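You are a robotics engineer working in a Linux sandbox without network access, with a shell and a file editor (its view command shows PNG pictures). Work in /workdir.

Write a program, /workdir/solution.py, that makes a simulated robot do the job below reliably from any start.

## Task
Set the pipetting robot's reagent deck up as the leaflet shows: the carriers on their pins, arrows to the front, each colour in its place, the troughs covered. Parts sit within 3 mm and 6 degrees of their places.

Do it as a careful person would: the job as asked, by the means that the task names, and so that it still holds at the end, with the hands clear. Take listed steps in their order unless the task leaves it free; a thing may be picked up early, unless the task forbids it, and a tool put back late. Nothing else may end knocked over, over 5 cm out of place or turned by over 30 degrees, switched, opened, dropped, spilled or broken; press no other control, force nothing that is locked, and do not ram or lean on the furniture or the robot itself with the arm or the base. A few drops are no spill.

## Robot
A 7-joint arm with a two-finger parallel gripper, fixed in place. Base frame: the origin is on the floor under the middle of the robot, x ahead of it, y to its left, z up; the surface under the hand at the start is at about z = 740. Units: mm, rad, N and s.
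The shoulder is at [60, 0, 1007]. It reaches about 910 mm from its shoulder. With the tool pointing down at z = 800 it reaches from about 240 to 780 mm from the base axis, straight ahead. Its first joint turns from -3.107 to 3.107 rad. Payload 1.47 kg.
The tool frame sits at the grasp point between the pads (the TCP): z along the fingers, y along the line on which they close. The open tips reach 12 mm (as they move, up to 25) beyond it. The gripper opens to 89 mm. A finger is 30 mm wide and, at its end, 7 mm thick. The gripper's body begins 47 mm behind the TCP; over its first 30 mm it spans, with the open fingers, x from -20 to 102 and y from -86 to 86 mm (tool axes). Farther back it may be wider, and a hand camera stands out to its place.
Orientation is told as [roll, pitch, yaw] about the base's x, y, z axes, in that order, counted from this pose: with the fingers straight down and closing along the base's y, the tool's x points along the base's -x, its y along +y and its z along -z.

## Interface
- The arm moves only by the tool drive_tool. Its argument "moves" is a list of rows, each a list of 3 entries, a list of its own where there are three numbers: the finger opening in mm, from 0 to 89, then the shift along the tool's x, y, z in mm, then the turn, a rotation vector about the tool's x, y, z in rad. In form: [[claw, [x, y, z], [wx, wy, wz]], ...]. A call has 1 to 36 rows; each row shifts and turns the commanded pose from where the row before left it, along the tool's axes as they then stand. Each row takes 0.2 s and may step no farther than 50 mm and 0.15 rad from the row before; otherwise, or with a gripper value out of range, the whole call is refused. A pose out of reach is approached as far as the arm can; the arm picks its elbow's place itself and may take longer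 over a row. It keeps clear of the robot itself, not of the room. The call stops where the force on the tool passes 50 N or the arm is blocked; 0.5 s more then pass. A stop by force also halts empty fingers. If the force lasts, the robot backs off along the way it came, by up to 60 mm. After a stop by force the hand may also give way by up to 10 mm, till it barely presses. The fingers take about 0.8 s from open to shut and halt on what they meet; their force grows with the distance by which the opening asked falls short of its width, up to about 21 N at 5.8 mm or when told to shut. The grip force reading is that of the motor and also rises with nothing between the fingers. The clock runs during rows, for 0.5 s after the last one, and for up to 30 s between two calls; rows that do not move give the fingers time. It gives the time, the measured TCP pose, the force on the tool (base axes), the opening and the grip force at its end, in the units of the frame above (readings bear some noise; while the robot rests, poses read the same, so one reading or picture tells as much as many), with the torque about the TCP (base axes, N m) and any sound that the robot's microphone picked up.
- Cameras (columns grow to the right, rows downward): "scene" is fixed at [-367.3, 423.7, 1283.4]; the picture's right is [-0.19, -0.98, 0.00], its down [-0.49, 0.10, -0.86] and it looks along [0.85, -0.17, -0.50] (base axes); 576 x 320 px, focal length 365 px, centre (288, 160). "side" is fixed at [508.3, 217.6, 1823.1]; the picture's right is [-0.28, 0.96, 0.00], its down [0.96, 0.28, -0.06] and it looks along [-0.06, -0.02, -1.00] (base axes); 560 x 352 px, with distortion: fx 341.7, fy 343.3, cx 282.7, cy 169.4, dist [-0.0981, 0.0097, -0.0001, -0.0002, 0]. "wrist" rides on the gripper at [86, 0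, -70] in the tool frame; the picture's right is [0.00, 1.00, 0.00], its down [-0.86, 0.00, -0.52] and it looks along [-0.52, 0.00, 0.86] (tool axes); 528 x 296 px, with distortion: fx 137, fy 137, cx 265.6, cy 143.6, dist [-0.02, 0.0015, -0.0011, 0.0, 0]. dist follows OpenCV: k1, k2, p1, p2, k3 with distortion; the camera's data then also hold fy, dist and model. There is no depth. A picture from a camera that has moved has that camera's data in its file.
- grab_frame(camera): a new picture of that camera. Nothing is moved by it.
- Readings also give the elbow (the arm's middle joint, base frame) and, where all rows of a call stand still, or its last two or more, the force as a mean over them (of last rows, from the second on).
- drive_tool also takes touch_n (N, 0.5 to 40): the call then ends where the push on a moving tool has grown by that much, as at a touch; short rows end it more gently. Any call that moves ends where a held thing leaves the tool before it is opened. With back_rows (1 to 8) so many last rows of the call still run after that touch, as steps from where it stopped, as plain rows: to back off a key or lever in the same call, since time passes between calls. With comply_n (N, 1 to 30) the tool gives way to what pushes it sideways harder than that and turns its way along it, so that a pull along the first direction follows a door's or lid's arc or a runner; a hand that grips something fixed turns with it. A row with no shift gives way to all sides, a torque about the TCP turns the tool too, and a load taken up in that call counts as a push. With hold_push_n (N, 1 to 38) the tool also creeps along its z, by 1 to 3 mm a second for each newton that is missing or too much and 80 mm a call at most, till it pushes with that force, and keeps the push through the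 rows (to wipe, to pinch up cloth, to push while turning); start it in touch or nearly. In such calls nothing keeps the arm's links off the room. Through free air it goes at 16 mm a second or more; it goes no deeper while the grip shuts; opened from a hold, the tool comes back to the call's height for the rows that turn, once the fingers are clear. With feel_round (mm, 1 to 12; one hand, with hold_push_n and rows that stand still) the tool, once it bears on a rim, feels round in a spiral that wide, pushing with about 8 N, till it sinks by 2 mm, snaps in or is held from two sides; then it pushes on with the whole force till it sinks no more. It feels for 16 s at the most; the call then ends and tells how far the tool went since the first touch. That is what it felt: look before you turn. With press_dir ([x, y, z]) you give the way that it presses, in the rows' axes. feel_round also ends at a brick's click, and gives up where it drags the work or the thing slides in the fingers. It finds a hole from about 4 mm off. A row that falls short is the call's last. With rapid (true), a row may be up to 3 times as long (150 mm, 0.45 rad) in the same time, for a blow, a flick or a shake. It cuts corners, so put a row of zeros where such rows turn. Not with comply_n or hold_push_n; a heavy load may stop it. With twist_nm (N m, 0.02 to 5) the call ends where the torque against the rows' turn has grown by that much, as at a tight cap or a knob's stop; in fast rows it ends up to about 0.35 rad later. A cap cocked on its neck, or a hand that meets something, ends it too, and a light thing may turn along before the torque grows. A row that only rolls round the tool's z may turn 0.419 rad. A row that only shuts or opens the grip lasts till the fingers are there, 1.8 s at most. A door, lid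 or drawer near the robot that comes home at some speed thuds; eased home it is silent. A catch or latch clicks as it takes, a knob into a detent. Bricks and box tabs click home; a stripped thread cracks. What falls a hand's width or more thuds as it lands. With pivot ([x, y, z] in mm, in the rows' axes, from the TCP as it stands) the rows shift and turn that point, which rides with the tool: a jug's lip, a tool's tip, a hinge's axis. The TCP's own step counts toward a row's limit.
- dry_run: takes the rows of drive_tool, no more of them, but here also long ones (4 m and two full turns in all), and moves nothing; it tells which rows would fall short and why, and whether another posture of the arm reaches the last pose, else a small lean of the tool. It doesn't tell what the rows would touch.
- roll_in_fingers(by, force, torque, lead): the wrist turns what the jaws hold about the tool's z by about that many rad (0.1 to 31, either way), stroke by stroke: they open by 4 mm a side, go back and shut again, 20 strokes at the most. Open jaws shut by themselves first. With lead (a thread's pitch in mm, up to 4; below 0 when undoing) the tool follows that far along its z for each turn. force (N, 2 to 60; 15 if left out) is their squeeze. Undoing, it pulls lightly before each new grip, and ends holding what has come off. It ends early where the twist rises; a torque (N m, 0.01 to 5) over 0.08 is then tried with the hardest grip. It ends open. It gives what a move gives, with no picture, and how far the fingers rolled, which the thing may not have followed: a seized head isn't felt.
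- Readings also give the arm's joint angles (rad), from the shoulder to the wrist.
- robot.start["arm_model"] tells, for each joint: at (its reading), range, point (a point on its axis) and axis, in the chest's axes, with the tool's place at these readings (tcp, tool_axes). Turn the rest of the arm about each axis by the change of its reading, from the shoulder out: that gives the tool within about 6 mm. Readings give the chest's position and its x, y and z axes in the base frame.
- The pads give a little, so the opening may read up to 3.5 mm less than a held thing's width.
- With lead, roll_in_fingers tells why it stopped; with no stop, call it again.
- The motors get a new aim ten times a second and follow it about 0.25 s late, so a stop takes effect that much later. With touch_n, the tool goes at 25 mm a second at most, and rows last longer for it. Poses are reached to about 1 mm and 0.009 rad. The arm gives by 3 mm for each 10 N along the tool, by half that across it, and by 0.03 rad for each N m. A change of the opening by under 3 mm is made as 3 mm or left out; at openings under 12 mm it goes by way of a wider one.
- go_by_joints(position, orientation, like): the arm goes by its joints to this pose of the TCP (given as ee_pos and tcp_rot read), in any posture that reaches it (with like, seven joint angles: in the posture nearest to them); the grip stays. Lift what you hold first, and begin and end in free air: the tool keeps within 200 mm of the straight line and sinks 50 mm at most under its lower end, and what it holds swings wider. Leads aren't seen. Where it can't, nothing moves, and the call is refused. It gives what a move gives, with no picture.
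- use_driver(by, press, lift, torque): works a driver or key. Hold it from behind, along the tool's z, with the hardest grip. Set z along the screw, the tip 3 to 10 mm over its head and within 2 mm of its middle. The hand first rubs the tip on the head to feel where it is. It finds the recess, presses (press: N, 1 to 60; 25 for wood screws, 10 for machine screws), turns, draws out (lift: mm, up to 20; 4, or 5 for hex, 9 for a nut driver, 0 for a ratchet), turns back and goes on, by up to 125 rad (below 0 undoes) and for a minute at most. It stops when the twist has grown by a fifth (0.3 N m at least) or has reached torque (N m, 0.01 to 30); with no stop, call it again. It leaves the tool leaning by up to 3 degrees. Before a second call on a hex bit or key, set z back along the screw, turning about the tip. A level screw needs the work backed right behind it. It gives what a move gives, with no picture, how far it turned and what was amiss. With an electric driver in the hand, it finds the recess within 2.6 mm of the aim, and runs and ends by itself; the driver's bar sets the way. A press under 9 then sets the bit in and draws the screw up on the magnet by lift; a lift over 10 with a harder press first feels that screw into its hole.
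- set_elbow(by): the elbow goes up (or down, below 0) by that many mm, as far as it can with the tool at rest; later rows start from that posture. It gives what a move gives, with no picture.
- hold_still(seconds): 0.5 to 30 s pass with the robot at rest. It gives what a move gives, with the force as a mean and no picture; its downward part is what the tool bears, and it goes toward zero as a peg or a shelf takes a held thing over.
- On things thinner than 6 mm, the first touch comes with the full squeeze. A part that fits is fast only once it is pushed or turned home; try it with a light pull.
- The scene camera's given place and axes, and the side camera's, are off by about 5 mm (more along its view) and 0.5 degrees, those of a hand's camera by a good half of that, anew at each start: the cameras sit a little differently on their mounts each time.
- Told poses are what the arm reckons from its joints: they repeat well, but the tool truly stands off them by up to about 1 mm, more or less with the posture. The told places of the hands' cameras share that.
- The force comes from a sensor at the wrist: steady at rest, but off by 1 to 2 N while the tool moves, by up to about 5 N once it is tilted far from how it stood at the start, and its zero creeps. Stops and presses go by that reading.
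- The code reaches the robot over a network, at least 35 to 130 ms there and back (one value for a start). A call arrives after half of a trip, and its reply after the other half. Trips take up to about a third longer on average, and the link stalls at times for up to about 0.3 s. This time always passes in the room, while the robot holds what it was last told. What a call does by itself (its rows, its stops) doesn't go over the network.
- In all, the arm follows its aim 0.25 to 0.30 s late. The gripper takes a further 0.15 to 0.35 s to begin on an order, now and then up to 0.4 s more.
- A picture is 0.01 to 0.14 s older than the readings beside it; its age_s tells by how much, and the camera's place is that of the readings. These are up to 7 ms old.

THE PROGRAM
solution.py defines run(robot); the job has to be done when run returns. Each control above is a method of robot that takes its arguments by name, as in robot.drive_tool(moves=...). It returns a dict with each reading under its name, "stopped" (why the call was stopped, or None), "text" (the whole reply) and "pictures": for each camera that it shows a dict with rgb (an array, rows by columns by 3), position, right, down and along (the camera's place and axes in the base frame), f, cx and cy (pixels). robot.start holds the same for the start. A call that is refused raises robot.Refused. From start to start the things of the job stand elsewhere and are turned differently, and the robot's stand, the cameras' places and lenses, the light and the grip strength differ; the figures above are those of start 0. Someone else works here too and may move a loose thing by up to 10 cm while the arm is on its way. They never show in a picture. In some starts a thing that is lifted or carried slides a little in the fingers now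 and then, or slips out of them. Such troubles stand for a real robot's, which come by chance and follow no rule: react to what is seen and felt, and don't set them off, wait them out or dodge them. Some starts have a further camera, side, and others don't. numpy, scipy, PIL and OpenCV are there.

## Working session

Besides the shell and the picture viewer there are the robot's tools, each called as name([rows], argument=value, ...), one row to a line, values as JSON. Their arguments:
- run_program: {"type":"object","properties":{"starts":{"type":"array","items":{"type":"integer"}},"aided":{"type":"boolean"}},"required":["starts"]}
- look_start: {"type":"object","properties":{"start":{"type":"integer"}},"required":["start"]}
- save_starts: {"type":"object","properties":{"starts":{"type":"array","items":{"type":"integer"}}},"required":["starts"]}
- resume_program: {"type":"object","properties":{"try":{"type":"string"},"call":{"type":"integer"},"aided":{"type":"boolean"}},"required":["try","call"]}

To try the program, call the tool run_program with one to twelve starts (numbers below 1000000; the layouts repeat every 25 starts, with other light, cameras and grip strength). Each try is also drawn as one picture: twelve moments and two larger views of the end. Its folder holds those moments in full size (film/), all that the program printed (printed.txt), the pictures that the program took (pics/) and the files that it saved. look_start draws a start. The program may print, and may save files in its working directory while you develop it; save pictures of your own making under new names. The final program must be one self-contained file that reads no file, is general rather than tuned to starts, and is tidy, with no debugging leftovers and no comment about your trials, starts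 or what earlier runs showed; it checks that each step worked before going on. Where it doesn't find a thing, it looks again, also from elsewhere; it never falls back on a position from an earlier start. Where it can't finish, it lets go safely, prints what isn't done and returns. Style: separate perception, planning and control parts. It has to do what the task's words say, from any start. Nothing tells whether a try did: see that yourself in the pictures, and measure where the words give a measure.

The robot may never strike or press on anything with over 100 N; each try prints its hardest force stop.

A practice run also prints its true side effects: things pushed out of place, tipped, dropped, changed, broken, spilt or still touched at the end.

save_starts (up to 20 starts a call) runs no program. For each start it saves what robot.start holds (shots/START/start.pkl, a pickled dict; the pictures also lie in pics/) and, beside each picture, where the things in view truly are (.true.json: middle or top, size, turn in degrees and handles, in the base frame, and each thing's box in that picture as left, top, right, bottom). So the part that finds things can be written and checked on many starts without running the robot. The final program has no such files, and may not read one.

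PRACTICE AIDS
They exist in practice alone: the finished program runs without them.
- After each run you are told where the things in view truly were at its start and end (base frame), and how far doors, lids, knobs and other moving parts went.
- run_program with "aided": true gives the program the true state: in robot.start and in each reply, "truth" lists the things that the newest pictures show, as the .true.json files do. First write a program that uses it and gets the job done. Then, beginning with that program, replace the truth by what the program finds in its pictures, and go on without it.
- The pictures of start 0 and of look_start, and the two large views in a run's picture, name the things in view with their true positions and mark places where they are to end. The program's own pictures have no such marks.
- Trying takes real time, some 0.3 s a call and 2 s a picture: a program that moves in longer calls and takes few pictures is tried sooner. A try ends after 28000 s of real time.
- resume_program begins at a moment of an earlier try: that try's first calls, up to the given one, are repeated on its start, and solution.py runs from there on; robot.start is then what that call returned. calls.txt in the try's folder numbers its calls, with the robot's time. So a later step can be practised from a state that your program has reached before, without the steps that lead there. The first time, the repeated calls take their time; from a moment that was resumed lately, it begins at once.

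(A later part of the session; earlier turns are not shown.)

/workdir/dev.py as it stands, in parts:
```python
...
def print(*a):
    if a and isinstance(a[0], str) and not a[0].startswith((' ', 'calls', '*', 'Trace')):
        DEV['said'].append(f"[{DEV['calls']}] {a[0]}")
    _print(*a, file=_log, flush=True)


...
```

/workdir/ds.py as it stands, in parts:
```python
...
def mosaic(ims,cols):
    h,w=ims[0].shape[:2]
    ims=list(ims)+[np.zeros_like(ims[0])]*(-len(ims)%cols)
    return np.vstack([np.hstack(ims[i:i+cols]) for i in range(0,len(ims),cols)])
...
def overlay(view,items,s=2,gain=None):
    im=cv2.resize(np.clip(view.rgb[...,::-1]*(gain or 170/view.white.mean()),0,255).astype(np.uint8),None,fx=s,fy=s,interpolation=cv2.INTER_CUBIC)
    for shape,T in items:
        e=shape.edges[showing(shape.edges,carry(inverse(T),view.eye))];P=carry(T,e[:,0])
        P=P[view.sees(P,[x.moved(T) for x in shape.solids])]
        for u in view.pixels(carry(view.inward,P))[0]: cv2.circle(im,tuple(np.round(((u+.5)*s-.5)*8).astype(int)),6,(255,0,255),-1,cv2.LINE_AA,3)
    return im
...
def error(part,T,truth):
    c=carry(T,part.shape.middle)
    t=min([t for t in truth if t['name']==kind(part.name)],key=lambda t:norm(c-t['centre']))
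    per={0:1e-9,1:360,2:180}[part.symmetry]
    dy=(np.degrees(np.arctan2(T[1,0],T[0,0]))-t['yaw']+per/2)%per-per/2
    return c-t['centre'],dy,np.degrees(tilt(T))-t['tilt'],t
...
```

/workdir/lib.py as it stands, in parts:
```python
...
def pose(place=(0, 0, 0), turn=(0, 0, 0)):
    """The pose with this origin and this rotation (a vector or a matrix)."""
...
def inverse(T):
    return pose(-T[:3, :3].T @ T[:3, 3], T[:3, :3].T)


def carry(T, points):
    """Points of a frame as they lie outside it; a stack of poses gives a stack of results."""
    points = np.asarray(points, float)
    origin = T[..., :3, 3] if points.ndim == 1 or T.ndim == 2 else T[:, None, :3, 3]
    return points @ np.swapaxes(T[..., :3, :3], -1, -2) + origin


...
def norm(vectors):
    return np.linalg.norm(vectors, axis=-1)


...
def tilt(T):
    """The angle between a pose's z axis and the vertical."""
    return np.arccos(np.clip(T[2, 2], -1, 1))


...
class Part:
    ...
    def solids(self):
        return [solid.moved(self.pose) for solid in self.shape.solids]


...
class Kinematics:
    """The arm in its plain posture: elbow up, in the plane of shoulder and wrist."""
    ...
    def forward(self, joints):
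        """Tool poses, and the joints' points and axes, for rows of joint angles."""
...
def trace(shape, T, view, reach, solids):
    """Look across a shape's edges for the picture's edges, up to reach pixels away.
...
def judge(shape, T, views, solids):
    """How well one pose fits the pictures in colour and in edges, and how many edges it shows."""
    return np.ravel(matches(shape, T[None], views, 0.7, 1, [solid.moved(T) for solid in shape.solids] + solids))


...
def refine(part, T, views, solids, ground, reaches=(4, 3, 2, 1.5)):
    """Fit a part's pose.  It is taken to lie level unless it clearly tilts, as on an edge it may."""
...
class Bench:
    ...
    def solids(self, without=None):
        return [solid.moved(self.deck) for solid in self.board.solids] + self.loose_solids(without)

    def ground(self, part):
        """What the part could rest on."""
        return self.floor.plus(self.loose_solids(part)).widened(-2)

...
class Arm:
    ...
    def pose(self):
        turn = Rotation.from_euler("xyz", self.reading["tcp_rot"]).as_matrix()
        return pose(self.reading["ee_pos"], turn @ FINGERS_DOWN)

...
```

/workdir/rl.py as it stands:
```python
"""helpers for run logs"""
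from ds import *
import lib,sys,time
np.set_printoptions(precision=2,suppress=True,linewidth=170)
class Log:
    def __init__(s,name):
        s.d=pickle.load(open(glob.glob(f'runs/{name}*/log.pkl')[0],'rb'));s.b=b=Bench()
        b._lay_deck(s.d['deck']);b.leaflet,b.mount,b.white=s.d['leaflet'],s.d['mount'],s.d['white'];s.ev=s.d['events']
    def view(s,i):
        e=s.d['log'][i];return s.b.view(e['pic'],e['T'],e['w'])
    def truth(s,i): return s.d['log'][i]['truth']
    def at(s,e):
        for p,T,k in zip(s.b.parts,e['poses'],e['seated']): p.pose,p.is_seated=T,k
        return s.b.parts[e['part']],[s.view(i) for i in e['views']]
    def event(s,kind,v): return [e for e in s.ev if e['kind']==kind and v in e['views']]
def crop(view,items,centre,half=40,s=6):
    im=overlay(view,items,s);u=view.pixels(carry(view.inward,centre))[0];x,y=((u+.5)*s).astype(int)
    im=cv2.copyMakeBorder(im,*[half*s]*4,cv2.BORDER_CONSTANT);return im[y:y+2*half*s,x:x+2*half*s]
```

View /workdir/v/a.png

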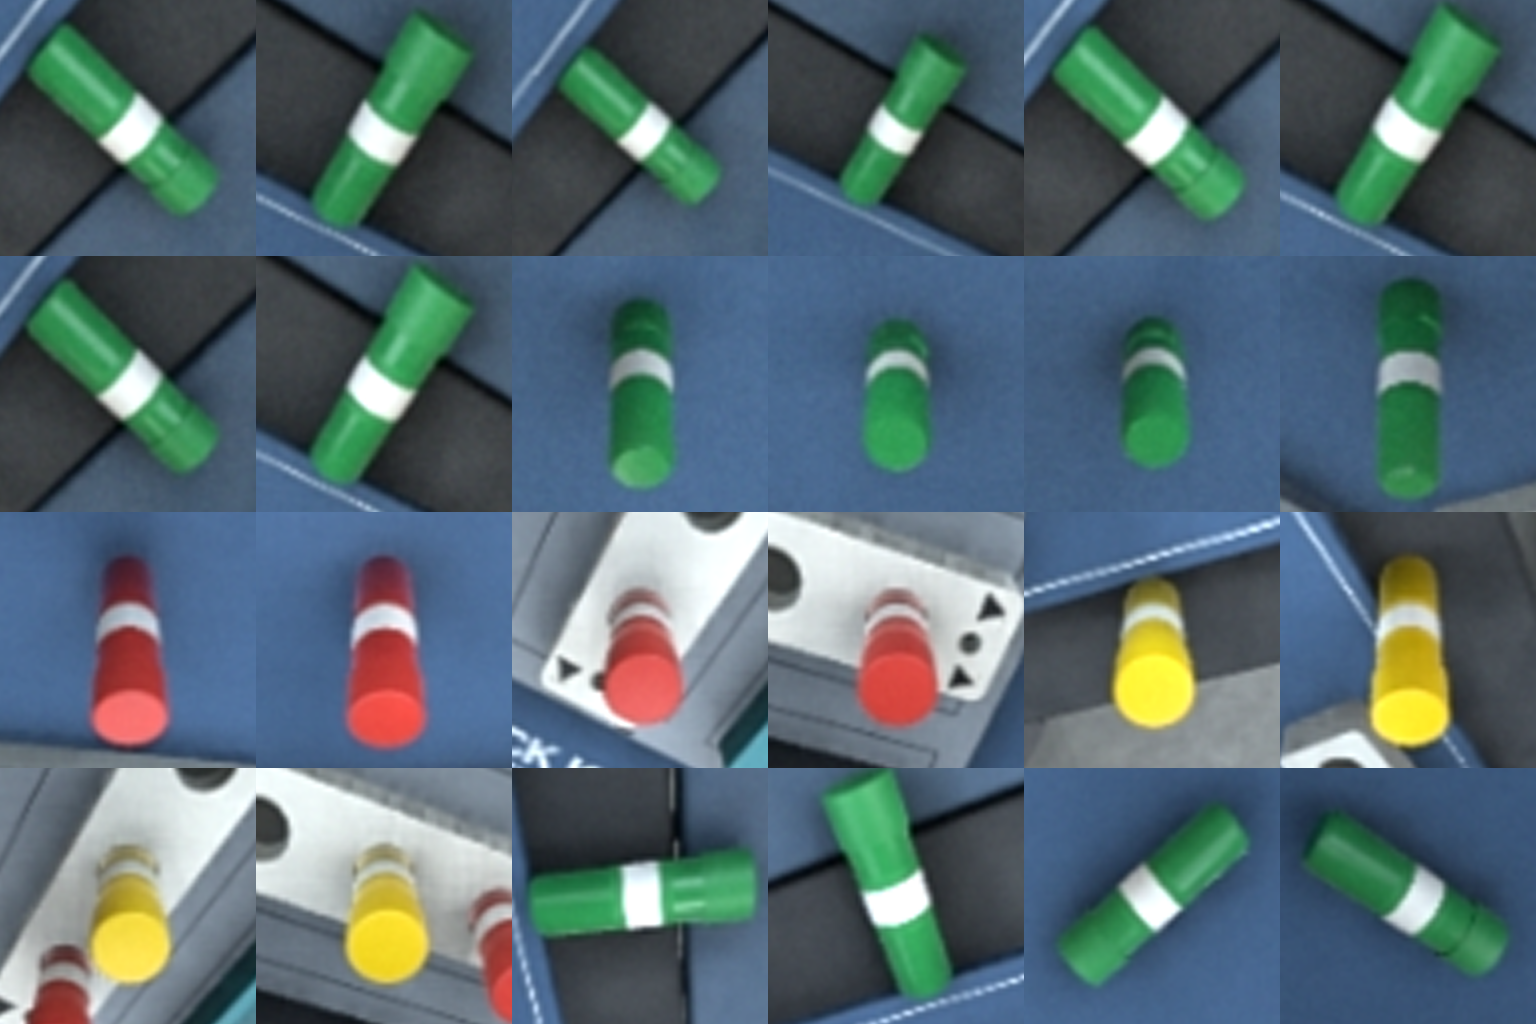

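```bash
cd /workdir; export OMP_NUM_THREADS=1 OPENBLAS_NUM_THREADS=1; cat > q13.py <<'E'
from rl import *
def misfit(shape,T,V,so):
    o,w=np.hstack([trace(shape,T,v,1.5,so)[2:] for v in V])
    return (w*np.minimum(o**2,1)).sum()/w.sum()
def closeness(shape,T,V,so):
    o,w=np.hstack([trace(shape,T,v,1.5,so)[2:] for v in V])
    return (w/(1+(o/0.4)**2)).mean()
for name in ['012_start201','012_start200','012_start206','012_start217','011_start221','011_start205']:
    L=Log(name); out=[]
    for e in L.ev:
        p=L.b.parts[e['part']]
        if e['kind']=='find' and p.name.endswith('vial') and len(e['views'])==2 and e['T'] is not None:
            p,V=L.at(e); so=L.b.solids(p); g=L.b.ground(p)
            if norm(carry(inverse(L.b.deck),e['T'][:3,3])[:2])<80: continue
            T=refine(p,e['T'],V,so,g,(2,1.5)); F=refine(p,T@pose(2*p.shape.middle,X*np.pi),V,so,g,(2,1.5))
            t=error(p,T,L.truth(e['views'][0]))[3]
            J=lambda T:(lambda c,e,n:c*(e+.05)*np.sqrt(n))(*lib.judge(p.shape,T,V,so))
            print(name[-3:],p.name[:5],e['views'][0],f"tilt {np.degrees(tilt(T)):.0f}/{t['tilt']} ax {(inverse(L.b.deck)@T)[0,2]:.1f} mis {misfit(p.shape,T,V,so):.3f} {misfit(p.shape,F,V,so):.3f} close {closeness(p.shape,T,V,so):.2f} {closeness(p.shape,F,V,so):.2f} worth {J(T):.2f} {J(F):.2f}")
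E
python3 q13.py 2>&1 | tail -50 | cut -c1-200
```

```text
201 green 58 tilt 90/89 ax 1.0 mis 0.188 0.277 close 0.61 0.48 worth 2.14 2.06
201 red v 72 tilt 0/0 ax -0.0 mis 0.223 0.421 close 0.59 0.36 worth 2.80 2.06
201 yello 79 tilt 0/0 ax -0.0 mis 0.156 0.471 close 0.65 0.38 worth 4.23 3.38
201 green 86 tilt 90/89 ax -1.0 mis 0.311 0.127 close 0.49 0.66 worth 3.40 3.30
201 green 88 tilt 90/89 ax 1.0 mis 0.086 0.269 close 0.69 0.55 worth 3.41 3.22
201 green 91 tilt 90/89 ax 1.0 mis 0.087 0.341 close 0.69 0.46 worth 3.34 3.25
201 green 93 tilt 90/89 ax -1.0 mis 0.304 0.093 close 0.50 0.68 worth 3.39 3.34
201 green 110 tilt 0/180 ax -0.0 mis 0.461 0.225 close 0.37 0.51 worth 3.18 3.42
201 green 117 tilt 0/180 ax 0.0 mis 0.376 0.189 close 0.42 0.56 worth 3.43 3.46
201 green 124 tilt 0/180 ax 0.0 mis 0.464 0.225 close 0.38 0.55 worth 2.90 3.33
201 green 130 tilt 0/180 ax -0.0 mis 0.411 0.274 close 0.39 0.49 worth 3.26 3.31
201 green 137 tilt 0/180 ax -0.0 mis 0.438 0.202 close 0.36 0.56 worth 2.66 3.16
201 green 153 tilt 0/180 ax -0.0 mis 0.497 0.231 close 0.32 0.54 worth 2.72 3.06
201 green 160 tilt 0/180 ax -0.0 mis 0.393 0.210 close 0.40 0.53 worth 3.33 3.50
201 green 168 tilt 0/180 ax -0.0 mis 0.457 0.206 close 0.36 0.54 worth 2.70 3.01
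201 blue  175 tilt 0/0 ax -0.0 mis 0.185 0.436 close 0.57 0.39 worth 3.94 3.37
201 green 199 tilt 0/180 ax 0.0 mis 0.449 0.216 close 0.37 0.56 worth 2.85 3.21
200 red v 64 tilt 0/0 ax 0.0 mis 0.172 0.426 close 0.62 0.37 worth 3.27 2.40
200 yello 71 tilt 0/0 ax 0.0 mis 0.106 0.443 close 0.72 0.42 worth 4.33 3.60
200 green 78 tilt 0/0 ax 0.0 mis 0.252 0.396 close 0.57 0.39 worth 2.70 2.29
200 blue  85 tilt 0/0 ax -0.0 mis 0.199 0.388 close 0.60 0.41 worth 3.22 2.75
206 red v 68 tilt 0/0 ax 0.0 mis 0.203 0.431 close 0.61 0.40 worth 3.38 2.85
206 red v 72 tilt 0/0 ax 0.0 mis 0.203 0.409 close 0.62 0.44 worth 3.54 2.86
206 yello 79 tilt 0/0 ax -0.0 mis 0.135 0.434 close 0.68 0.41 worth 4.13 3.35
206 green 86 tilt 0/0 ax 0.0 mis 0.246 0.412 close 0.56 0.41 worth 3.28 2.84
206 blue  93 tilt 0/0 ax -0.0 mis 0.155 0.385 close 0.64 0.47 worth 4.00 3.53
217 red v 76 tilt 0/0 ax -0.0 mis 0.142 0.406 close 0.63 0.42 worth 3.32 2.97
217 yello 83 tilt 0/0 ax -0.0 mis 0.116 0.433 close 0.67 0.38 worth 3.33 2.41
217 green 90 tilt 0/0 ax 0.0 mis 0.219 0.406 close 0.56 0.37 worth 2.64 2.30
217 blue  97 tilt 0/0 ax 0.0 mis 0.201 0.390 close 0.60 0.43 worth 3.48 3.13
221 red v 70 tilt 0/0 ax 0.0 mis 0.173 0.396 close 0.65 0.43 worth 3.93 3.16
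221 yello 77 tilt 0/0 ax 0.0 mis 0.125 0.446 close 0.69 0.40 worth 4.32 3.50
221 green 84 tilt 90/89 ax 1.0 mis 0.112 0.297 close 0.71 0.52 worth 3.62 3.51
221 green 89 tilt 90/89 ax 0.5 mis 0.093 0.298 close 0.67 0.48 worth 3.32 3.43
221 blue  96 tilt 0/0 ax 0.0 mis 0.141 0.407 close 0.64 0.45 worth 4.21 3.70
205 red v 69 tilt 0/0 ax -0.0 mis 0.178 0.434 close 0.63 0.40 worth 3.00 2.55
205 red v 73 tilt 0/0 ax -0.0 mis 0.174 0.447 close 0.65 0.37 worth 3.02 2.58
205 red v 76 tilt 0/0 ax -0.0 mis 0.189 0.419 close 0.60 0.40 worth 3.26 2.71
205 red v 79 tilt 0/0 ax -0.0 mis 0.215 0.448 close 0.56 0.39 worth 2.97 2.61
205 red v 82 tilt 0/0 ax -0.0 mis 0.220 0.448 close 0.59 0.40 worth 3.23 2.76
205 red v 85 tilt 0/0 ax -0.0 mis 0.174 0.434 close 0.60 0.39 worth 3.48 2.78
205 yello 92 tilt 0/0 ax -0.0 mis 0.111 0.392 close 0.68 0.46 worth 4.09 3.55
205 green 99 tilt 0/0 ax 0.0 mis 0.250 0.422 close 0.58 0.39 worth 3.18 2.74
205 blue  106 tilt 0/0 ax -0.0 mis 0.217 0.421 close 0.56 0.38 worth 3.36 2.94
205 blue  110 tilt 0/0 ax -0.0 mis 0.192 0.472 close 0.58 0.37 worth 3.51 2.84
```

```bash
cd /workdir; for r in 200 206 217; do echo == $r; grep -E "STOPPED|SHORT|NEIGH|felt|PARK|: |confirm" runs/012_start$r/dev.txt | cut -c1-230; done; echo; sed -n '14,48p' runs/012_start217/dev.txt | cut -c1-220
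```

```text
== 200
  [49] lowered short 0.3 f [0.3, -0.4, 0.1] stopped in row 17: the force on the tool changed by as much 
  [108] confirm tip rack v[36] @[358.  84.  32.] ERR [ 0.5 -0.6  1.1] yaw -0 tilt 0/0 c0.78 e0.32 n36
  [119] lowered short 0.9 f [0.2, 0.2, 0.8] stopped in row 17: the force on the tool changed by as much 
  [181] confirm green vial v[59] @[  59. -140.   37.] ERR [-0.4 -0.9  0.5] yaw -0 tilt 0/0 c0.57 e0.29 n39
  [223] confirm blue vial v[72] @[419.  82.  29.] ERR [ 0.7 -0.8  0.2] yaw 0 tilt 0/0 c0.58 e0.32 n56
  [298] confirm tip rack v[94] @[358.  84.  32.] ERR [ 0.2 -0.9  1. ] yaw 0 tilt 0/0 c0.74 e0.30 n32
  [321] confirm tip rack v[101] @[357.  85.  32.] ERR [0.3 0.9 1.4] yaw -1 tilt 0/0 c0.78 e0.31 n56
== 206
  [47] STOPPED drive_tool: stopped in row 6: the held thing left the tool; the commanded pose is  | f [3.6, -2.7, -1.6] w 29.5 j [1.546, 1.323, -0.62, 0.761, -0.211, 0.981, 1.524]
trough carrier: it slipped out of the fingers
  [67] lowered short 9.9 f [3.4, -2.8, -2.6] stopped in row 15: the force on the tool changed by as much 
  [68] STOPPED drive_tool: stopped in row 4: the arm was blocked (arm near the robot's body); the | f [5.8, -1.7, -2.1] w 40.0 j [2.039, 0.695, -1.042, 2.276, -0.785, 0.206, 1.974]
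  [68] felt short 0.1 f [5.8, -1.7, -2.1] stopped in row 4: the arm was blocked (arm near the robot's 
  [100] confirm used tip cup v[32] @[194. -66.  35.] ERR [ 0.1 -0.3 -0.3] yaw 0 tilt 0/0 c0.72 e0.28 n72
  [115] lowered short 11.5 f [0.5, -0.3, -1.5] stopped in row 14: the force on the tool changed by as much 
  [116] STOPPED drive_tool: stopped in row 4: it sank and bears again, or is held from two sides;  | f [0.7, -1.0, 1.5] w 55.6 j [0.766, 0.218, -0.164, 2.356, 0.061, 0.569, 0.552]
  [116] felt short -0.3 f [0.7, -1.0, 1.5] stopped in row 4: it sank and bears again, or is held from t
  [132] confirm used tip cup v[42] @[193. -67.  35.] ERR [-0.6  0.  -0.3] yaw -0 tilt 0/0 c0.70 e0.24 n77
  [227] confirm red vial v[71] @[ 356. -130.   37.] ERR [-0.8  0.4 -0.5] yaw 0 tilt 0/0 c0.02 e0.27 n10
red vial: it is not between the fingers
  [258] confirm used tip cup v[79] @[193. -66.  35.] ERR [ 0.5  0.5 -0.3] yaw -0 tilt 0/0 c0.78 e0.27 n73
  [262] confirm used tip cup v[81] @[193. -67.  35.] ERR [-0.6  0.1 -0.3] yaw -0 tilt 0/0 c0.74 e0.25 n77
  [262] confirm tip rack v[81] @[284. 278.  25.] ERR [-0.2  1.1  1.5] yaw 0 tilt 0/0 c0.81 e0.33 n38
  [281] confirm used tip cup v[87] @[193. -65.  35.] ERR [ 0.7  0.8 -0.3] yaw 0 tilt 0/0 c0.69 e0.25 n40
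  [285] confirm blue vial v[88] @[ 394. -174.   28.] ERR [-0.4 -0.5 -0.9] yaw -0 tilt 0/0 c0.64 e0.32 n58
  [364] lowered short 16.8 f [0.1, -1.0, 0.1] stopped in row 13: the force on the tool changed by as much 
  [365] STOPPED drive_tool: stopped in row 4: it sank and bears again, or is held from two sides;  | f [0.0, -1.1, 0.1] w 58.0 j [0.876, 0.101, -0.22, 2.435, 0.024, 0.611, -0.927]
  [365] felt short 2.1 f [0.0, -1.1, 0.1] stopped in row 4: it sank and bears again, or is held from t
== 217
  [38] plan trough carrier PARK w40 lean 0.52->1.05 tw 0 grip [ -0.  28. -12.] cost 5.98
  [43] STOPPED drive_tool: stopped in row 12: the force on the tool changed by as much as was ask | f [1.1, -0.2, -0.9] w 50.0 j [1.869, 0.817, -0.311, 1.536, -0.417, 0.572, 1.354]
trough carrier: the fingers met something
  [50] plan trough carrier PARK w40 lean 0.52->1.05 tw 0 grip [  0.  10. -19.] cost 6.85
  [64] SHORT by [ 0.09 -0.22 31.47] [-0. -0. -0.] j [ 0.03  1.13 -0.07  0.4   0.97  2.25  1.14]
  [66] SHORT by [-59.91  36.76 -80.03] [ 0.3  -0.99  2.02] j [0.01 1.12 0.   0.39 0.93 2.25 1.17]
  [79] lowered short 5.2 f [-2.0, -1.7, 1.9] stopped in row 14: the force on the tool changed by as much 
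  [80] STOPPED drive_tool: stopped in row 4: it sank and bears again, or is held from two sides;  | f [-0.9, -0.7, 1.9] w 40.0 j [0.85, 0.824, 0.15, 1.339, -0.026, 1.51, 0.204]
  [80] felt short -5.0 f [-0.9, -0.7, 1.9] stopped in row 4: it sank and bears again, or is held from t
  [121] confirm tip carrier v[38] @[-197.    1.   17.] ERR [ 46.7 -33.1  -0.7] yaw 3 tilt 0/0 c0.35 e0.00 n161
tip carrier: things have moved
  [142] lowered short 10.5 f [0.4, -0.1, -1.7] stopped in row 14: the force on the tool changed by as much 
  [143] felt short -0.9 f [6.6, 3.3, 2.5] None
  [145] SHORT by [4.1 2.  4.7] [ 0.   -0.01 -0.  ] j [ 0.85  0.36 -0.19  1.96  0.09  0.83 -0.18]
  [189] lowered short 0.5 f [0.4, -0.1, 0.3] stopped in row 17: the force on the tool changed by as much 
  [228] confirm used tip cup v[71] @[ 271. -172.   30.] ERR [ 0.2 -0.4 -0.4] yaw -0 tilt 17/15 c0.83 e0.23 n56
  [266] confirm yellow vial v[81] @[155. -86.  37.] ERR [ 0.1  0.6 -0. ] yaw -0 tilt 0/0 c0.57 e0.24 n62
  [270] confirm used tip cup v[83] @[ 272. -171.   30.] ERR [ 0.8 -0.2 -0.4] yaw 0 tilt 18/15 c0.83 e0.31 n57
  [293] confirm used tip cup v[90, 91] @[ 271. -170.   31.] ERR [1.5 0.9 0.7] yaw 0 tilt 18/15 c0.91 e0.30 n56
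  [350] lowered short 13.3 f [0.0, -0.3, 0.4] stopped in row 14: the force on the tool changed by as much 
  [351] STOPPED drive_tool: stopped in row 4: it sank and bears again, or is held from two sides;  | f [0.6, 0.5, 0.8] w 38.0 j [0.841, 0.508, -0.185, 1.817, 0.131, 0.801, -0.208]
  [351] felt short -0.4 f [0.6, 0.5, 0.8] stopped in row 4: it sank and bears again, or is held from t
  [376] lowered short 18.4 f [1.0, -0.1, -0.6] stopped in row 13: the force on the tool changed by as much 
  [377] felt short 5.1 f [2.5, 0.8, 7.1] None
  [378] SHORT by [1.  1.8 4.6] [ 0. -0.  0.] j [ 1.25  0.35 -0.39  2.1  -0.55  0.84  2.06]
  [381] lowered short 17.5 f [1.1, -0.5, -0.3] stopped in row 11: the force on the tool changed by as much 
  [382] felt short 4.0 f [3.9, 0.7, 7.6] None
  [384] SHORT by [1.96 2.55 4.94] [ 0.01 -0.   -0.  ] j [ 1.27  0.31 -0.33  2.04 -0.53  0.98  2.07]

  [38] find trough carrier v[15, 16] @[-444.    6.   10.] ERR [1.1 1.2 0.1] yaw -0 tilt 180/180 c0.78 e0.58 n116
  [38] plan trough carrier PARK w40 lean 0.52->1.05 tw 0 grip [ -0.  28. -12.] cost 5.98
  [43] STOPPED drive_tool: stopped in row 12: the force on the tool changed by as much as was ask | f [1.1, -0.2, -0.9] w 50.0 j [1.869, 0.817, -0.311, 1.536, -0.417, 0.572, 1.354]
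trough carrier: the fingers met something
  [50] find trough carrier v[18, 19] @[-444.    6.   10.] ERR [1.1 1.2 0. ] yaw -0 tilt 180/180 c0.68 e0.59 n116
  [50] plan trough carrier PARK w40 lean 0.52->1.05 tw 0 grip [  0.  10. -19.] cost 6.85
  [60] in hand trough carrier v[22] @[179. -15. 140.] ERR [-0.2  0.3 -0.5] yaw -0 tilt 90/90 slid [-0.1 -0.1  0.4] -0.001 [6.2 6.2 6.  4.4 6.2 5.9] c0.93 e0.57 n9
  [61] lowered short 0.1 f [0.5, -0.1, 0.2] None
  [64] SHORT by [ 0.09 -0.22 31.47] [-0. -0. -0.] j [ 0.03  1.13 -0.07  0.4   0.97  2.25  1.14]
  [66] SHORT by [-59.91  36.76 -80.03] [ 0.3  -0.99  2.02] j [0.01 1.12 0.   0.39 0.93 2.25 1.17]
  [68] find trough carrier v[23] @[180. -15.  94.] ERR [ 0.2  0.3 -0.8] yaw 0 tilt 90/90 c0.81 e0.56 n79
  [68] plan trough carrier seat w40 lean 1.05->0.52 tw 0 grip [ -0. -22.  31.] cost 2.24
  [78] in hand trough carrier v[26] @[-82.  -1.  72.] ERR [-0.1 -0.7 -5.2] yaw -0 tilt 0/1 slid [2.1 0.1 4.7] 0.000 [3.4 3.4 3.2 2.9 2.6 3.5] c0.74 e0.34 n14
  [79] lowered short 5.2 f [-2.0, -1.7, 1.9] stopped in row 14: the force on the tool changed by as much 
  [80] STOPPED drive_tool: stopped in row 4: it sank and bears again, or is held from two sides;  | f [-0.9, -0.7, 1.9] w 40.0 j [0.85, 0.824, 0.15, 1.339, -0.026, 1.51, 0.204]
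  [80] felt short -5.0 f [-0.9, -0.7, 1.9] stopped in row 4: it sank and bears again, or is held from t
  [88] find trough carrier v[27, 28] @[-82.   0.  33.] ERR [ 1.3  0.9 -0.3] yaw 0 tilt 0/0 home 7.79 free 7.81 c0.91 e0.58 n185
  [88] miss trough carrier [0.4 0.4 0. ] tilt 0.000 yaw 0.000
  [92] find vial carrier v[29, 30] @[-295.   44.   18.] ERR [1.3 0.9 0.1] yaw 0 tilt 0/0 c0.89 e0.73 n159
  [92] plan vial carrier seat w34 lean 0.00->0.00 tw 0 grip [ 0.  0. 27.] cost 0.31
  [103] in hand vial carrier v[33] @[-0.  1. 77.] ERR [ 1.3  0.7 -0.2] yaw 0 tilt 0/1 slid [ 0.5 -0.4  0.6] -0.003 [6.9 6.9 6.9 6.8 6.9 4.5] c0.92 e0.65 n40
  [104] lowered short 0.2 f [-0.7, -0.9, 1.1] None
  [112] find vial carrier v[34, 35] @[ 0.  0. 32.] ERR [ 1.1  0.  -0.4] yaw -0 tilt 0/0 home 7.76 free 7.77 c0.90 e0.63 n159
  [112] miss vial carrier [ 0.2  0.3 -0. ] tilt 0.000 yaw -0.003
  [117] find tip carrier v[36, 37] @[-198.    0.   17.] ERR [ 0.7  1.2 -0.7] yaw 0 tilt 0/0 c0.94 e0.68 n158
  [117] plan tip carrier seat w56 lean 0.00->0.00 tw 0 grip [ 0.  0. 27.] cost 0.36
  [121] confirm tip carrier v[38] @[-197.    1.   17.] ERR [ 46.7 -33.1  -0.7] yaw 3 tilt 0/0 c0.35 e0.00 n161
tip carrier: things have moved
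  [127] find tip carrier v[39, 40] @[-290.  -14.   18.] ERR [ 1.6  1.2 -0.2] yaw 0 tilt 0/0 c0.92 e0.64 n186
  [131] find tip carrier v[41, 42] @[-290.  -14.   18.] ERR [ 1.4  1.4 -0.1] yaw -0 tilt 0/0 c0.94 e0.69 n189
  [131] plan tip carrier seat w56 lean 0.00->0.00 tw 0 grip [ 0.  0. 24.] cost 0.32
  [141] in hand tip carrier v[45] @[82. -2. 77.] ERR [ 1.2  0.8 -0.7] yaw -0 tilt 0/1 slid [-0.3 -0.3  0.1] 0.002 [5.4 5.4 5.4 5.5 3.9 3.4] c0.76 e0.62 n54
  [142] lowered short 10.5 f [0.4, -0.1, -1.7] stopped in row 14: the force on the tool changed by as much 
  [143] felt short -0.9 f [6.6, 3.3, 2.5] None
  [145] SHORT by [4.1 2.  4.7] [ 0.   -0.01 -0.  ] j [ 0.85  0.36 -0.19  1.96  0.09  0.83 -0.18]
```

```bash
cd /workdir; tail -22 runs/012_start217/dev.txt | cut -c1-220; echo; grep -E "^  \[(2[12][0-9]|3[56][0-9]|[3-6][0-9])\]" runs/012_start206/dev.txt | grep -v "v1[0-9] \|v[0-9] " | cut -c1-220; export OMP_NUM_THREADS=1; cat > q11.py <<'E'
from rl import *
L=Log('012_start206');M=Log('012_start217')
def show(L,kind,v):
    e=L.event(kind,v)[0];p,V=L.at(e);return overlay(L.view(v),[(p.shape,e['T'])],1.5)
ims=[show(L,'confirm',71),show(M,'confirm',17)]+[show(M,'in hand',e['views'][0]) for e in M.ev if e['kind']=='in hand'][-2:]+[show(M,'in hand',26),[show(L,'in hand',e['views'][0]) for e in L.ev if e['kind']=='in hand'][-1]]
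cv2.imwrite('v/a.png',mosaic(ims,2))
K=Kinematics(M.d['start'])
for j in ([1.869, 0.817, -0.311, 1.536, -0.417, 0.572, 1.354],):
    T,p,a=K.forward(np.array([j])); D=inverse(M.b.deck)
    print((D@T[0])[:3].round(2))
E
python3 q11.py
```

```text
  [381] lowered short 17.5 f [1.1, -0.5, -0.3] stopped in row 11: the force on the tool changed by as much 
  [382] felt short 4.0 f [3.9, 0.7, 7.6] None
  [384] SHORT by [1.96 2.55 4.94] [ 0.01 -0.   -0.  ] j [ 1.27  0.31 -0.33  2.04 -0.53  0.98  2.07]
  [390] find tip rack v[117, 118] @[ 82. -35.  51.] ERR [ 2.3  1.3 -0.3] yaw 0 tilt 0/0 home 1.84 free 2.03 c0.75 e0.33 n42
  [390] miss tip rack [ 0.2 -0.7  0. ] tilt 0.000 yaw 0.003
  [396] find tip rack v[119, 120, 121] @[ 82. -34.  51.] ERR [ 2.4  1.5 -0.3] yaw 0 tilt 0/0 home 1.91 free 2.12 c0.70 e0.37 n43
  [396] miss tip rack [ 0.1 -0.5  0. ] tilt 0.000 yaw 0.000
  [396] find used tip cup v[119, 120, 121] @[82. 39. 54.] ERR [ 1.4  1.2 -0.4] yaw -0 tilt 0/0 home 2.99 free 2.08 c0.72 e0.49 n61
  [396] miss used tip cup [ 0.3 -1.1 -0. ] tilt 0.000 yaw -0.000
  [396] find blue vial v[119, 120, 121] @[ 1. 54. 57.] ERR [0.5 0.6 0.2] yaw -0 tilt 0/0 home 2.54 free 2.54 c0.66 e0.50 n49
  [396] miss blue vial [0.7 0.1 0. ] tilt 0.000 yaw 0.000
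  [396] find green vial v[119, 120, 121] @[ 1. 18. 57.] ERR [1.  0.5 0.2] yaw 0 tilt 0/0 home 2.42 free 2.43 c0.64 e0.50 n47
  [396] miss green vial [0.5 0.3 0. ] tilt 0.000 yaw -0.000
  [396] find yellow vial v[119, 120, 121] @[  0. -18.  57.] ERR [ 0.3 -0.1  0.2] yaw -0 tilt 0/0 home 2.63 free 2.64 c0.66 e0.53 n48
  [396] miss yellow vial [0.4 0.1 0. ] tilt 0.000 yaw 0.000
  [396] find red vial v[119, 120, 121] @[  0. -54.  57.] ERR [0.8 0.9 0.2] yaw 0 tilt 0/0 home 2.24 free 2.21 c0.59 e0.49 n49
  [396] miss red vial [0.1 0.3 0. ] tilt 0.000 yaw 0.000
  [396] find lid of the brown trough v[119, 120, 121] @[-81.  35.  72.] ERR [ 1.1  0.5 -0.3] yaw -0 tilt 0/0 home 5.21 free 5.21 c0.96 e0.54 n84
  [396] miss lid of the brown trough [0.6 0.3 0. ] tilt 0.000 yaw -0.002
  [396] find lid of the white trough v[119, 120, 121] @[-82. -34.  71.] ERR [ 0.4  0.5 -0.3] yaw -0 tilt 0/0 home 4.87 free 4.94 c0.92 e0.53 n84
  [396] miss lid of the white trough [ 0.1  0.6 -0. ] tilt 0.000 yaw -0.000
The deck is set up.

  [39] find trough carrier v[15, 16] @[-365.   -1.   17.] ERR [ 0.3  0.5 -0.9] yaw -0 tilt 0/0 c0.76 e0.56 n160
  [39] plan trough carrier seat w40 lean 0.79->0.79 tw 0 grip [ -0. -39.  30.] cost 2.89
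  [47] STOPPED drive_tool: stopped in row 6: the held thing left the tool; the commanded pose is  | f [3.6, -2.7, -1.6] w 29.5 j [1.546, 1.323, -0.62, 0.761, -0.211, 0.981, 1.524]
  [56] find trough carrier v[19, 20] @[-365.   -3.   17.] ERR [ 0.3 -0.3 -0.9] yaw -0 tilt 0/0 c0.77 e0.55 n160
  [56] plan trough carrier seat w40 lean 0.79->0.79 tw 0 grip [ -0. -31.  33.] cost 2.87
  [66] in hand trough carrier v[23] @[-82.  -0.  78.] ERR [ 0.5  0.  -0.4] yaw -0 tilt 0/0 slid [ 0.2  0.1 -0.2] 0.001 [5.9 5.9 6.1 5.2 5.4 3.9] c0.85 e0.62 n30
  [67] lowered short 9.9 f [3.4, -2.8, -2.6] stopped in row 15: the force on the tool changed by as much 
  [68] STOPPED drive_tool: stopped in row 4: the arm was blocked (arm near the robot's body); the | f [5.8, -1.7, -2.1] w 40.0 j [2.039, 0.695, -1.042, 2.276, -0.785, 0.206, 1.974]
  [68] felt short 0.1 f [5.8, -1.7, -2.1] stopped in row 4: the arm was blocked (arm near the robot's 
  [216] find lid of the brown trough v[66, 67] @[-82.  36.  71.] ERR [ 1.  -0.6 -0.8] yaw 0 tilt 0/0 home 5.71 free 5.75 c0.95 e0.58 n92
  [216] miss lid of the brown trough [-0.3  1.3 -0. ] tilt 0.000 yaw 0.003
  [221] find red vial v[68, 69] @[ 356. -128.   37.] ERR [ 0.4  0.1 -0.6] yaw 0 tilt 0/0 c0.76 e0.53 n60
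  [221] plan red vial seat w18 lean 0.00->0.00 tw 0 grip [ 0.  0. 57.] cost 1.55
  [221] plan red vial seat w18 lean 0.52->0.52 tw 0 grip [-0.  6. 53.] cost 0.98
  [227] confirm red vial v[71] @[ 356. -130.   37.] ERR [-0.8  0.4 -0.5] yaw 0 tilt 0/0 c0.02 e0.27 n10
  [227] find red vial v[71] @[ 356. -130.   37.] ERR [-1.   0.5 -0.4] yaw 0 tilt 0/0 c0.02 e0.32 n10
  [352] find tip rack v[107, 108] @[284. 279.  21.] ERR [ 1.5  0.9 -2.1] yaw -0 tilt 0/0 c0.87 e0.49 n49
  [352] plan tip rack seat w58 lean 0.00->0.00 tw 0 grip [-6.  0. 41.] cost 2.30
  [352] plan tip rack seat w58 lean 0.00->0.00 tw 0 grip [-6.  0. 41.] cost 2.30
  [363] in hand tip rack v[111] @[ 82. -34.  95.] ERR [-0.1 -1.2  1.9] yaw -0 tilt 0/2 slid [-0.   0.2 -1.3] 0.000 [2.  2.  2.3 1.5 1.8 1.8] c0.87 e0.18 n23
  [364] lowered short 16.8 f [0.1, -1.0, 0.1] stopped in row 13: the force on the tool changed by as much 
  [365] STOPPED drive_tool: stopped in row 4: it sank and bears again, or is held from two sides;  | f [0.0, -1.1, 0.1] w 58.0 j [0.876, 0.101, -0.22, 2.435, 0.024, 0.611, -0.927]
  [365] felt short 2.1 f [0.0, -1.1, 0.1] stopped in row 4: it sank and bears again, or is held from t
[[   0.11    0.99    0.07 -449.1 ]
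 [   0.86   -0.13    0.5   -30.95]
 [   0.5     0.     -0.86   51.37]]
```

View /workdir/v/a.png

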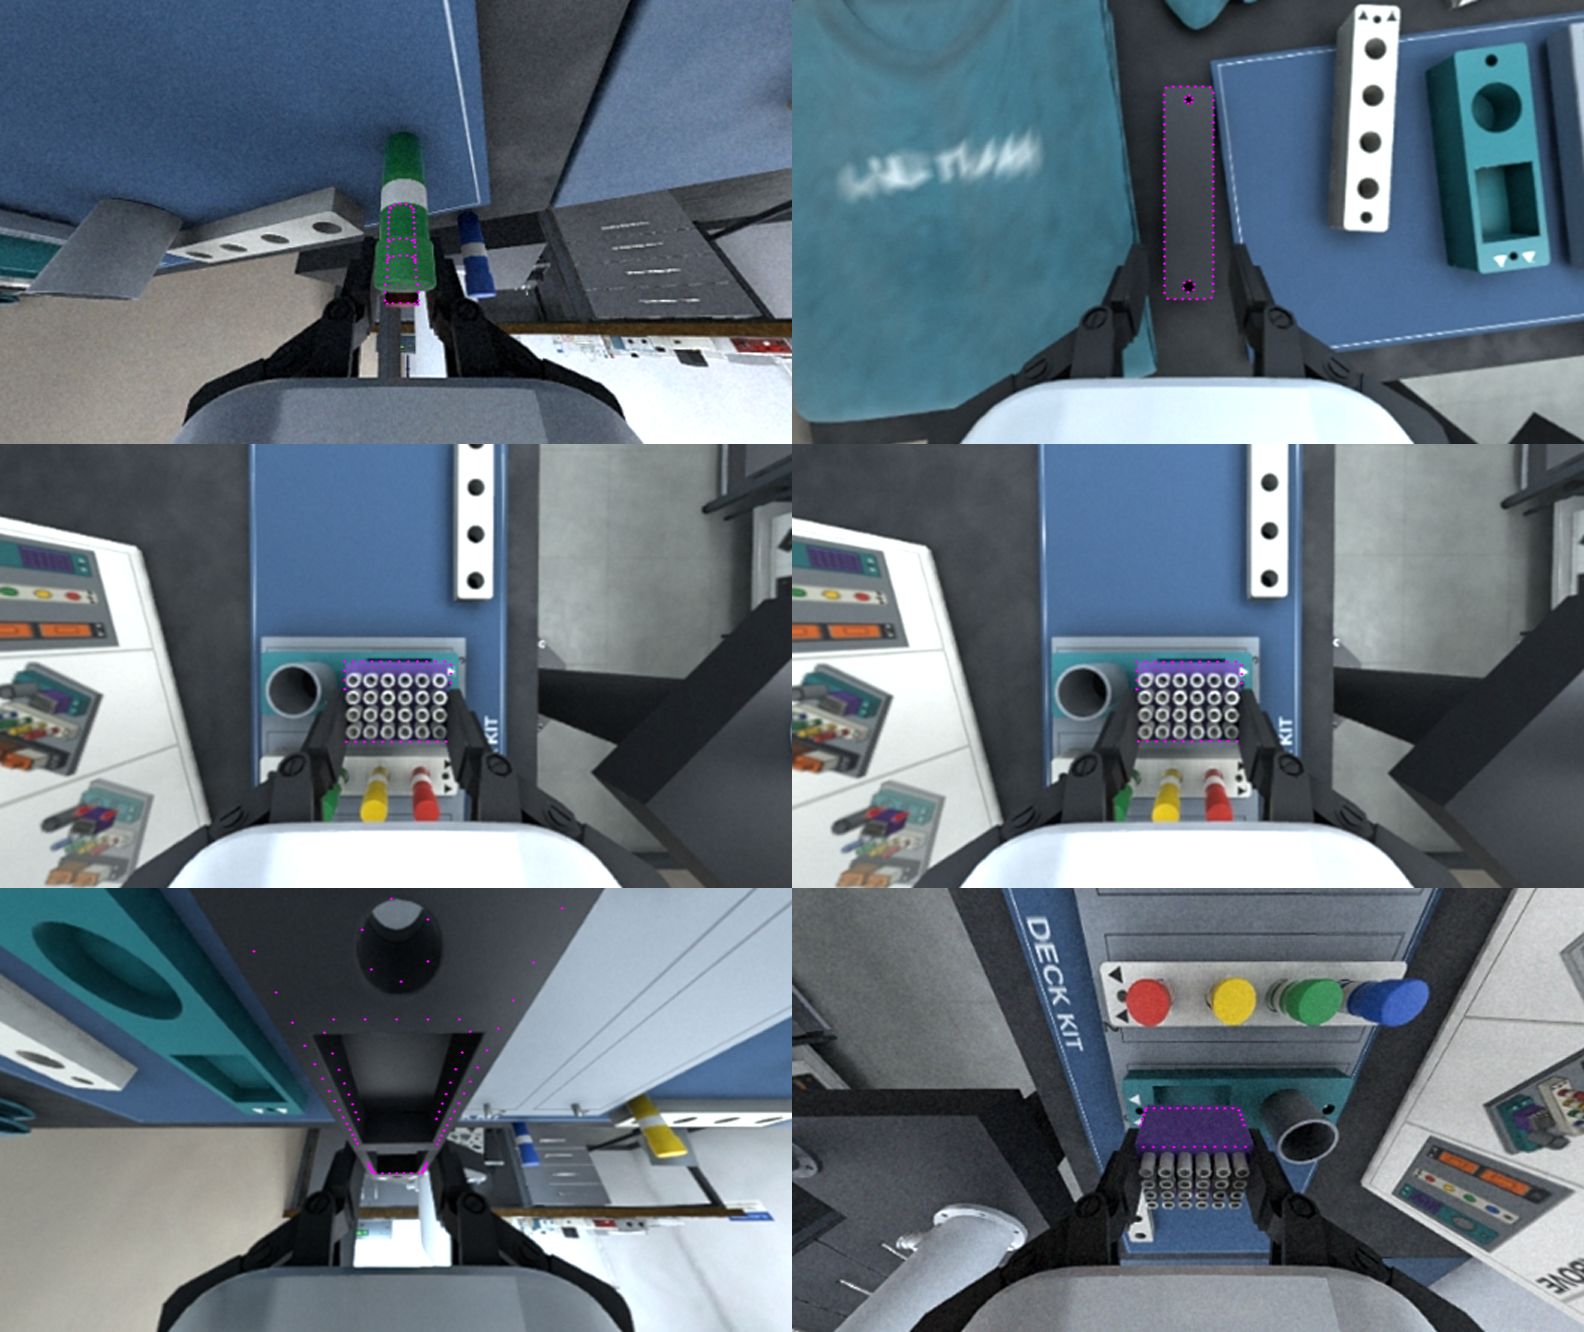

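```bash
cd /workdir; grep -h "tip rack" runs/012_start217/dev.txt | tail -9 | cut -c1-220; echo; for r in runs/01[12]_*; do f=$r/dev.txt; [ -f $f ] || f=$r/printed.txt; grep -h -A2 "in hand tip rack" $f | grep -E "in hand|lowered|felt" | cut -c1-170; done; cat q3.py
```

```text
  [33] find tip rack v14 @[297. 256.  24.] ERR [ 1.6 -0.1  1.6] yaw 1 tilt 0/0 c0.85 e0.38 n77
  [363] find tip rack v[111, 112] @[297. 255.  25.] ERR [ 1.4 -0.8  2. ] yaw 1 tilt 0/0 c0.90 e0.54 n50
  [363] plan tip rack seat w58 lean 0.52->0.52 tw 0 grip [16. -0. 46.] cost 1.74
  [375] in hand tip rack v[115] @[ 81. -34.  99.] ERR [ 1.3 -0.7  4.5] yaw 0 tilt 0/1 slid [ 2.2 -0.  -2.9] 0.000 [1.8 1.8 1.5 1.9 1.8 1.6] c0.56 e0.38 n23
  [380] in hand tip rack v[116] @[ 82. -34.  95.] ERR [ 1.5 -0.6  4.5] yaw -0 tilt 0/0 slid [-0.8 -0.   0.5] 0.000 [1.8 1.8 1.4 1.4 1.9 1.9] c0.56 e0.38 n23
  [390] find tip rack v[117, 118] @[ 82. -35.  51.] ERR [ 2.3  1.3 -0.3] yaw 0 tilt 0/0 home 1.84 free 2.03 c0.75 e0.33 n42
  [390] miss tip rack [ 0.2 -0.7  0. ] tilt 0.000 yaw 0.003
  [396] find tip rack v[119, 120, 121] @[ 82. -34.  51.] ERR [ 2.4  1.5 -0.3] yaw 0 tilt 0/0 home 1.91 free 2.12 c0.70 e0.37 n43
  [396] miss tip rack [ 0.1 -0.5  0. ] tilt 0.000 yaw 0.000

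  [340] in hand tip rack v[107] @[ 82. -34.  97.] ERR [0.4 0.9 1.9] yaw -0 tilt 0/1 slid [-0.2  0.1 -1.9] -0.000 [1.9 1.9 1.7 1.9 2.  1.7] c0.69 e0.37 n41
  [341] lowered short 2.3 f [-1.2, -0.7, 4.4] None
  [411] in hand tip rack v[128] @[ 83. -35.  96.] ERR [-1.4  0.   1.1] yaw 0 tilt 0/0 slid [ 0.   0.3 -1.3] 0.000 [1.5 1.5 1.1 1.1 1.1 1.2] c0.66 e0.30 n41
  [412] lowered short 15.1 f [-1.9, -0.1, 2.7] stopped in row 13: the force on the tool changed by as much 
  [363] in hand tip rack v[114] @[ 81. -34.  95.] ERR [-2.  -0.3  1. ] yaw 0 tilt 0/11 slid [ 0.  -0.1  0.1] 0.000 [1.1 1.2 1.2 1.1 1.1 1.1] c0.60 e0.23 n44
  [364] lowered short 19.0 f [-0.7, -0.1, 1.0] stopped in row 12: the force on the tool changed by as much 
  [368] in hand tip rack v[115] @[ 82. -35.  93.] ERR [-2.9 -1.1 -0.8] yaw 0 tilt 6/11 slid [-1.1 -0.1  2.1] -0.102 [0.8 1.1 0.9 1.1 1.2 1.1] c0.67 e0.23 n41
  [369] lowered short 18.8 f [0.1, -0.1, 1.0] stopped in row 12: the force on the tool changed by as much 
  [373] in hand tip rack v[116] @[ 82. -35.  93.] ERR [-3.6 -0.4 -1.1] yaw 0 tilt 8/11 slid [-1.8  0.   2.9] -0.141 [0.6 1.3 1.2 1.1 1.  1. ] c0.70 e0.24 n41
  [374] lowered short 18.9 f [-0.5, -0.2, 1.0] stopped in row 11: the force on the tool changed by as much 
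  [378] in hand tip rack v[117] @[ 82. -34.  92.] ERR [-2.6 -0.5 -2.4] yaw 0 tilt 5/11 slid [-1.3  0.   4.2] -0.094 [0.8 1.2 1.1 1.3 1.  1.1] c0.68 e0.24 n42
  [379] lowered short 18.6 f [-0.8, -0.2, 2.0] stopped in row 13: the force on the tool changed by as much 
  [400] in hand tip rack v[122] @[ 81. -34.  93.] ERR [0.2 0.3 2. ] yaw -0 tilt 0/1 slid [-0.1 -0.3  2.5] 0.000 [1.3 1.3 1.4 1.1 1.1 1.2] c0.65 e0.28 n41
  [401] lowered short 2.6 f [-0.8, 0.4, 1.6] stopped in row 16: the force on the tool changed by as much 
  [327] in hand tip rack v[103] @[ 82. -34.  94.] ERR [-0.5 -1.   1. ] yaw -0 tilt 0/0 slid [-0.   0.2  0.4] -0.000 [2.8 2.8 2.7 2.1 2.  2.5] c0.68 e0.40 n18
  [328] lowered short 1.6 f [0.2, -0.4, 2.7] None
  [672] in hand tip rack v[193] @[ 83. -35.  96.] ERR [-1.8 -0.   1.9] yaw 0 tilt 0/1 slid [-0.1  0.  -1. ] -0.000 [2.5 2.5 2.6 1.8 2.5 2.1] c0.70 e0.43 n18
  [673] lowered short 17.1 f [0.5, 0.3, -0.7] stopped in row 13: the force on the tool changed by as much 
  [674] felt short 2.5 f [9.6, -5.1, 8.0] None
  [363] in hand tip rack v[111] @[ 82. -34.  95.] ERR [-0.1 -1.2  1.9] yaw -0 tilt 0/2 slid [-0.   0.2 -1.3] 0.000 [2.  2.  2.3 1.5 1.8 1.8] c0.87 e0.18 n23
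  [364] lowered short 16.8 f [0.1, -1.0, 0.1] stopped in row 13: the force on the tool changed by as much 
  [375] in hand tip rack v[115] @[ 81. -34.  99.] ERR [ 1.3 -0.7  4.5] yaw 0 tilt 0/1 slid [ 2.2 -0.  -2.9] 0.000 [1.8 1.8 1.5 1.9 1.8 1.6] c0.56 e0.38 n23
  [376] lowered short 18.4 f [1.0, -0.1, -0.6] stopped in row 13: the force on the tool changed by as much 
  [377] felt short 5.1 f [2.5, 0.8, 7.1] None
  [380] in hand tip rack v[116] @[ 82. -34.  95.] ERR [ 1.5 -0.6  4.5] yaw -0 tilt 0/0 slid [-0.8 -0.   0.5] 0.000 [1.8 1.8 1.4 1.4 1.9 1.9] c0.56 e0.38 n23
  [381] lowered short 17.5 f [1.1, -0.5, -0.3] stopped in row 11: the force on the tool changed by as much 
  [382] felt short 4.0 f [3.9, 0.7, 7.6] None
"""replay in-hand events"""
from rl import *
info={}
lib.note=lambda k,*a: info.__setitem__(k,a)
for name in sys.argv[1:]:
  L=Log(name)
  for e in L.ev:
    if e['kind']!='in hand': continue
    p,(V,)=L.at(e);ex=e['more'][0];t0=time.time();T=L.b.in_hand(p,ex,V);dt=time.time()-t0;T2=info['in hand'][1];R=V.tool[:3,:3].T
    d,dy,dt_,t=error(p,T2,L.truth(e['views'][0]));d0=error(p,ex,L.truth(e['views'][0]))[0]
    print(name,e['views'],f'{p.name:24s}','true slide',(R@-d0).round(1),'tilt',t['tilt'],'| err',(R@d).round(1),f'tilt {np.degrees(tilt(T2)):.0f}',info['in hand'][4].round(1),'shows',np.round(np.ravel(info['shows']),2),'' if T is not None else 'NONE',f'{dt:.1f}s')
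```

```bash
cd /workdir; export OMP_NUM_THREADS=1 OPENBLAS_NUM_THREADS=1; cat ed.py; cat > q14.py <<'E'
from rl import *
ims=[]
for name in ['012_start200','012_start217','011_start203']:
    L=Log(name)
    es=[e for e in L.ev if e['part']==12 and e['T'] is not None and (e['kind']=='in hand' or e['kind']=='find' and len(e['views'])==2)]
    for e in es[:2]:
        p,V=L.at(e)
        for v,i in zip(V,e['views']):
            t=error(p,e['T'],L.truth(i))[3]
            T=e['T'].copy();T[:3,3]+=np.array(t['centre'])-carry(T,p.shape.middle)
            sh=copy.copy(p.shape);sh.edges=np.vstack([sh.edges,sh.details[::2]])
            ims.append(crop(v,[(sh,T)],carry(T,p.shape.middle),50,5))
print(t)
cv2.imwrite('v/a.png',mosaic(ims,3))
E
python3 q14.py
```

```text
def sub(f,*pairs):
    s=open(f).read()
    for a,b in zip(pairs[::2],pairs[1::2]):
        assert a in s,(f,a)
        s=s.replace(a,b)
    open(f,'w').write(s)
def cut(f,a,b,new):
    s=open(f).read();i=s.index(a);j=s.index(b,i) if b else len(s)
    open(f,'w').write(s[:i]+new+s[j:])
{'name': 'pipette tip rack', 'centre': [441.0, 300.0, 835.0], 'size': [44.0, 58.0, 46.0], 'yaw': 134.0, 'tilt': 1, 'foot_top_z': [812.0, 859.0]}
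```

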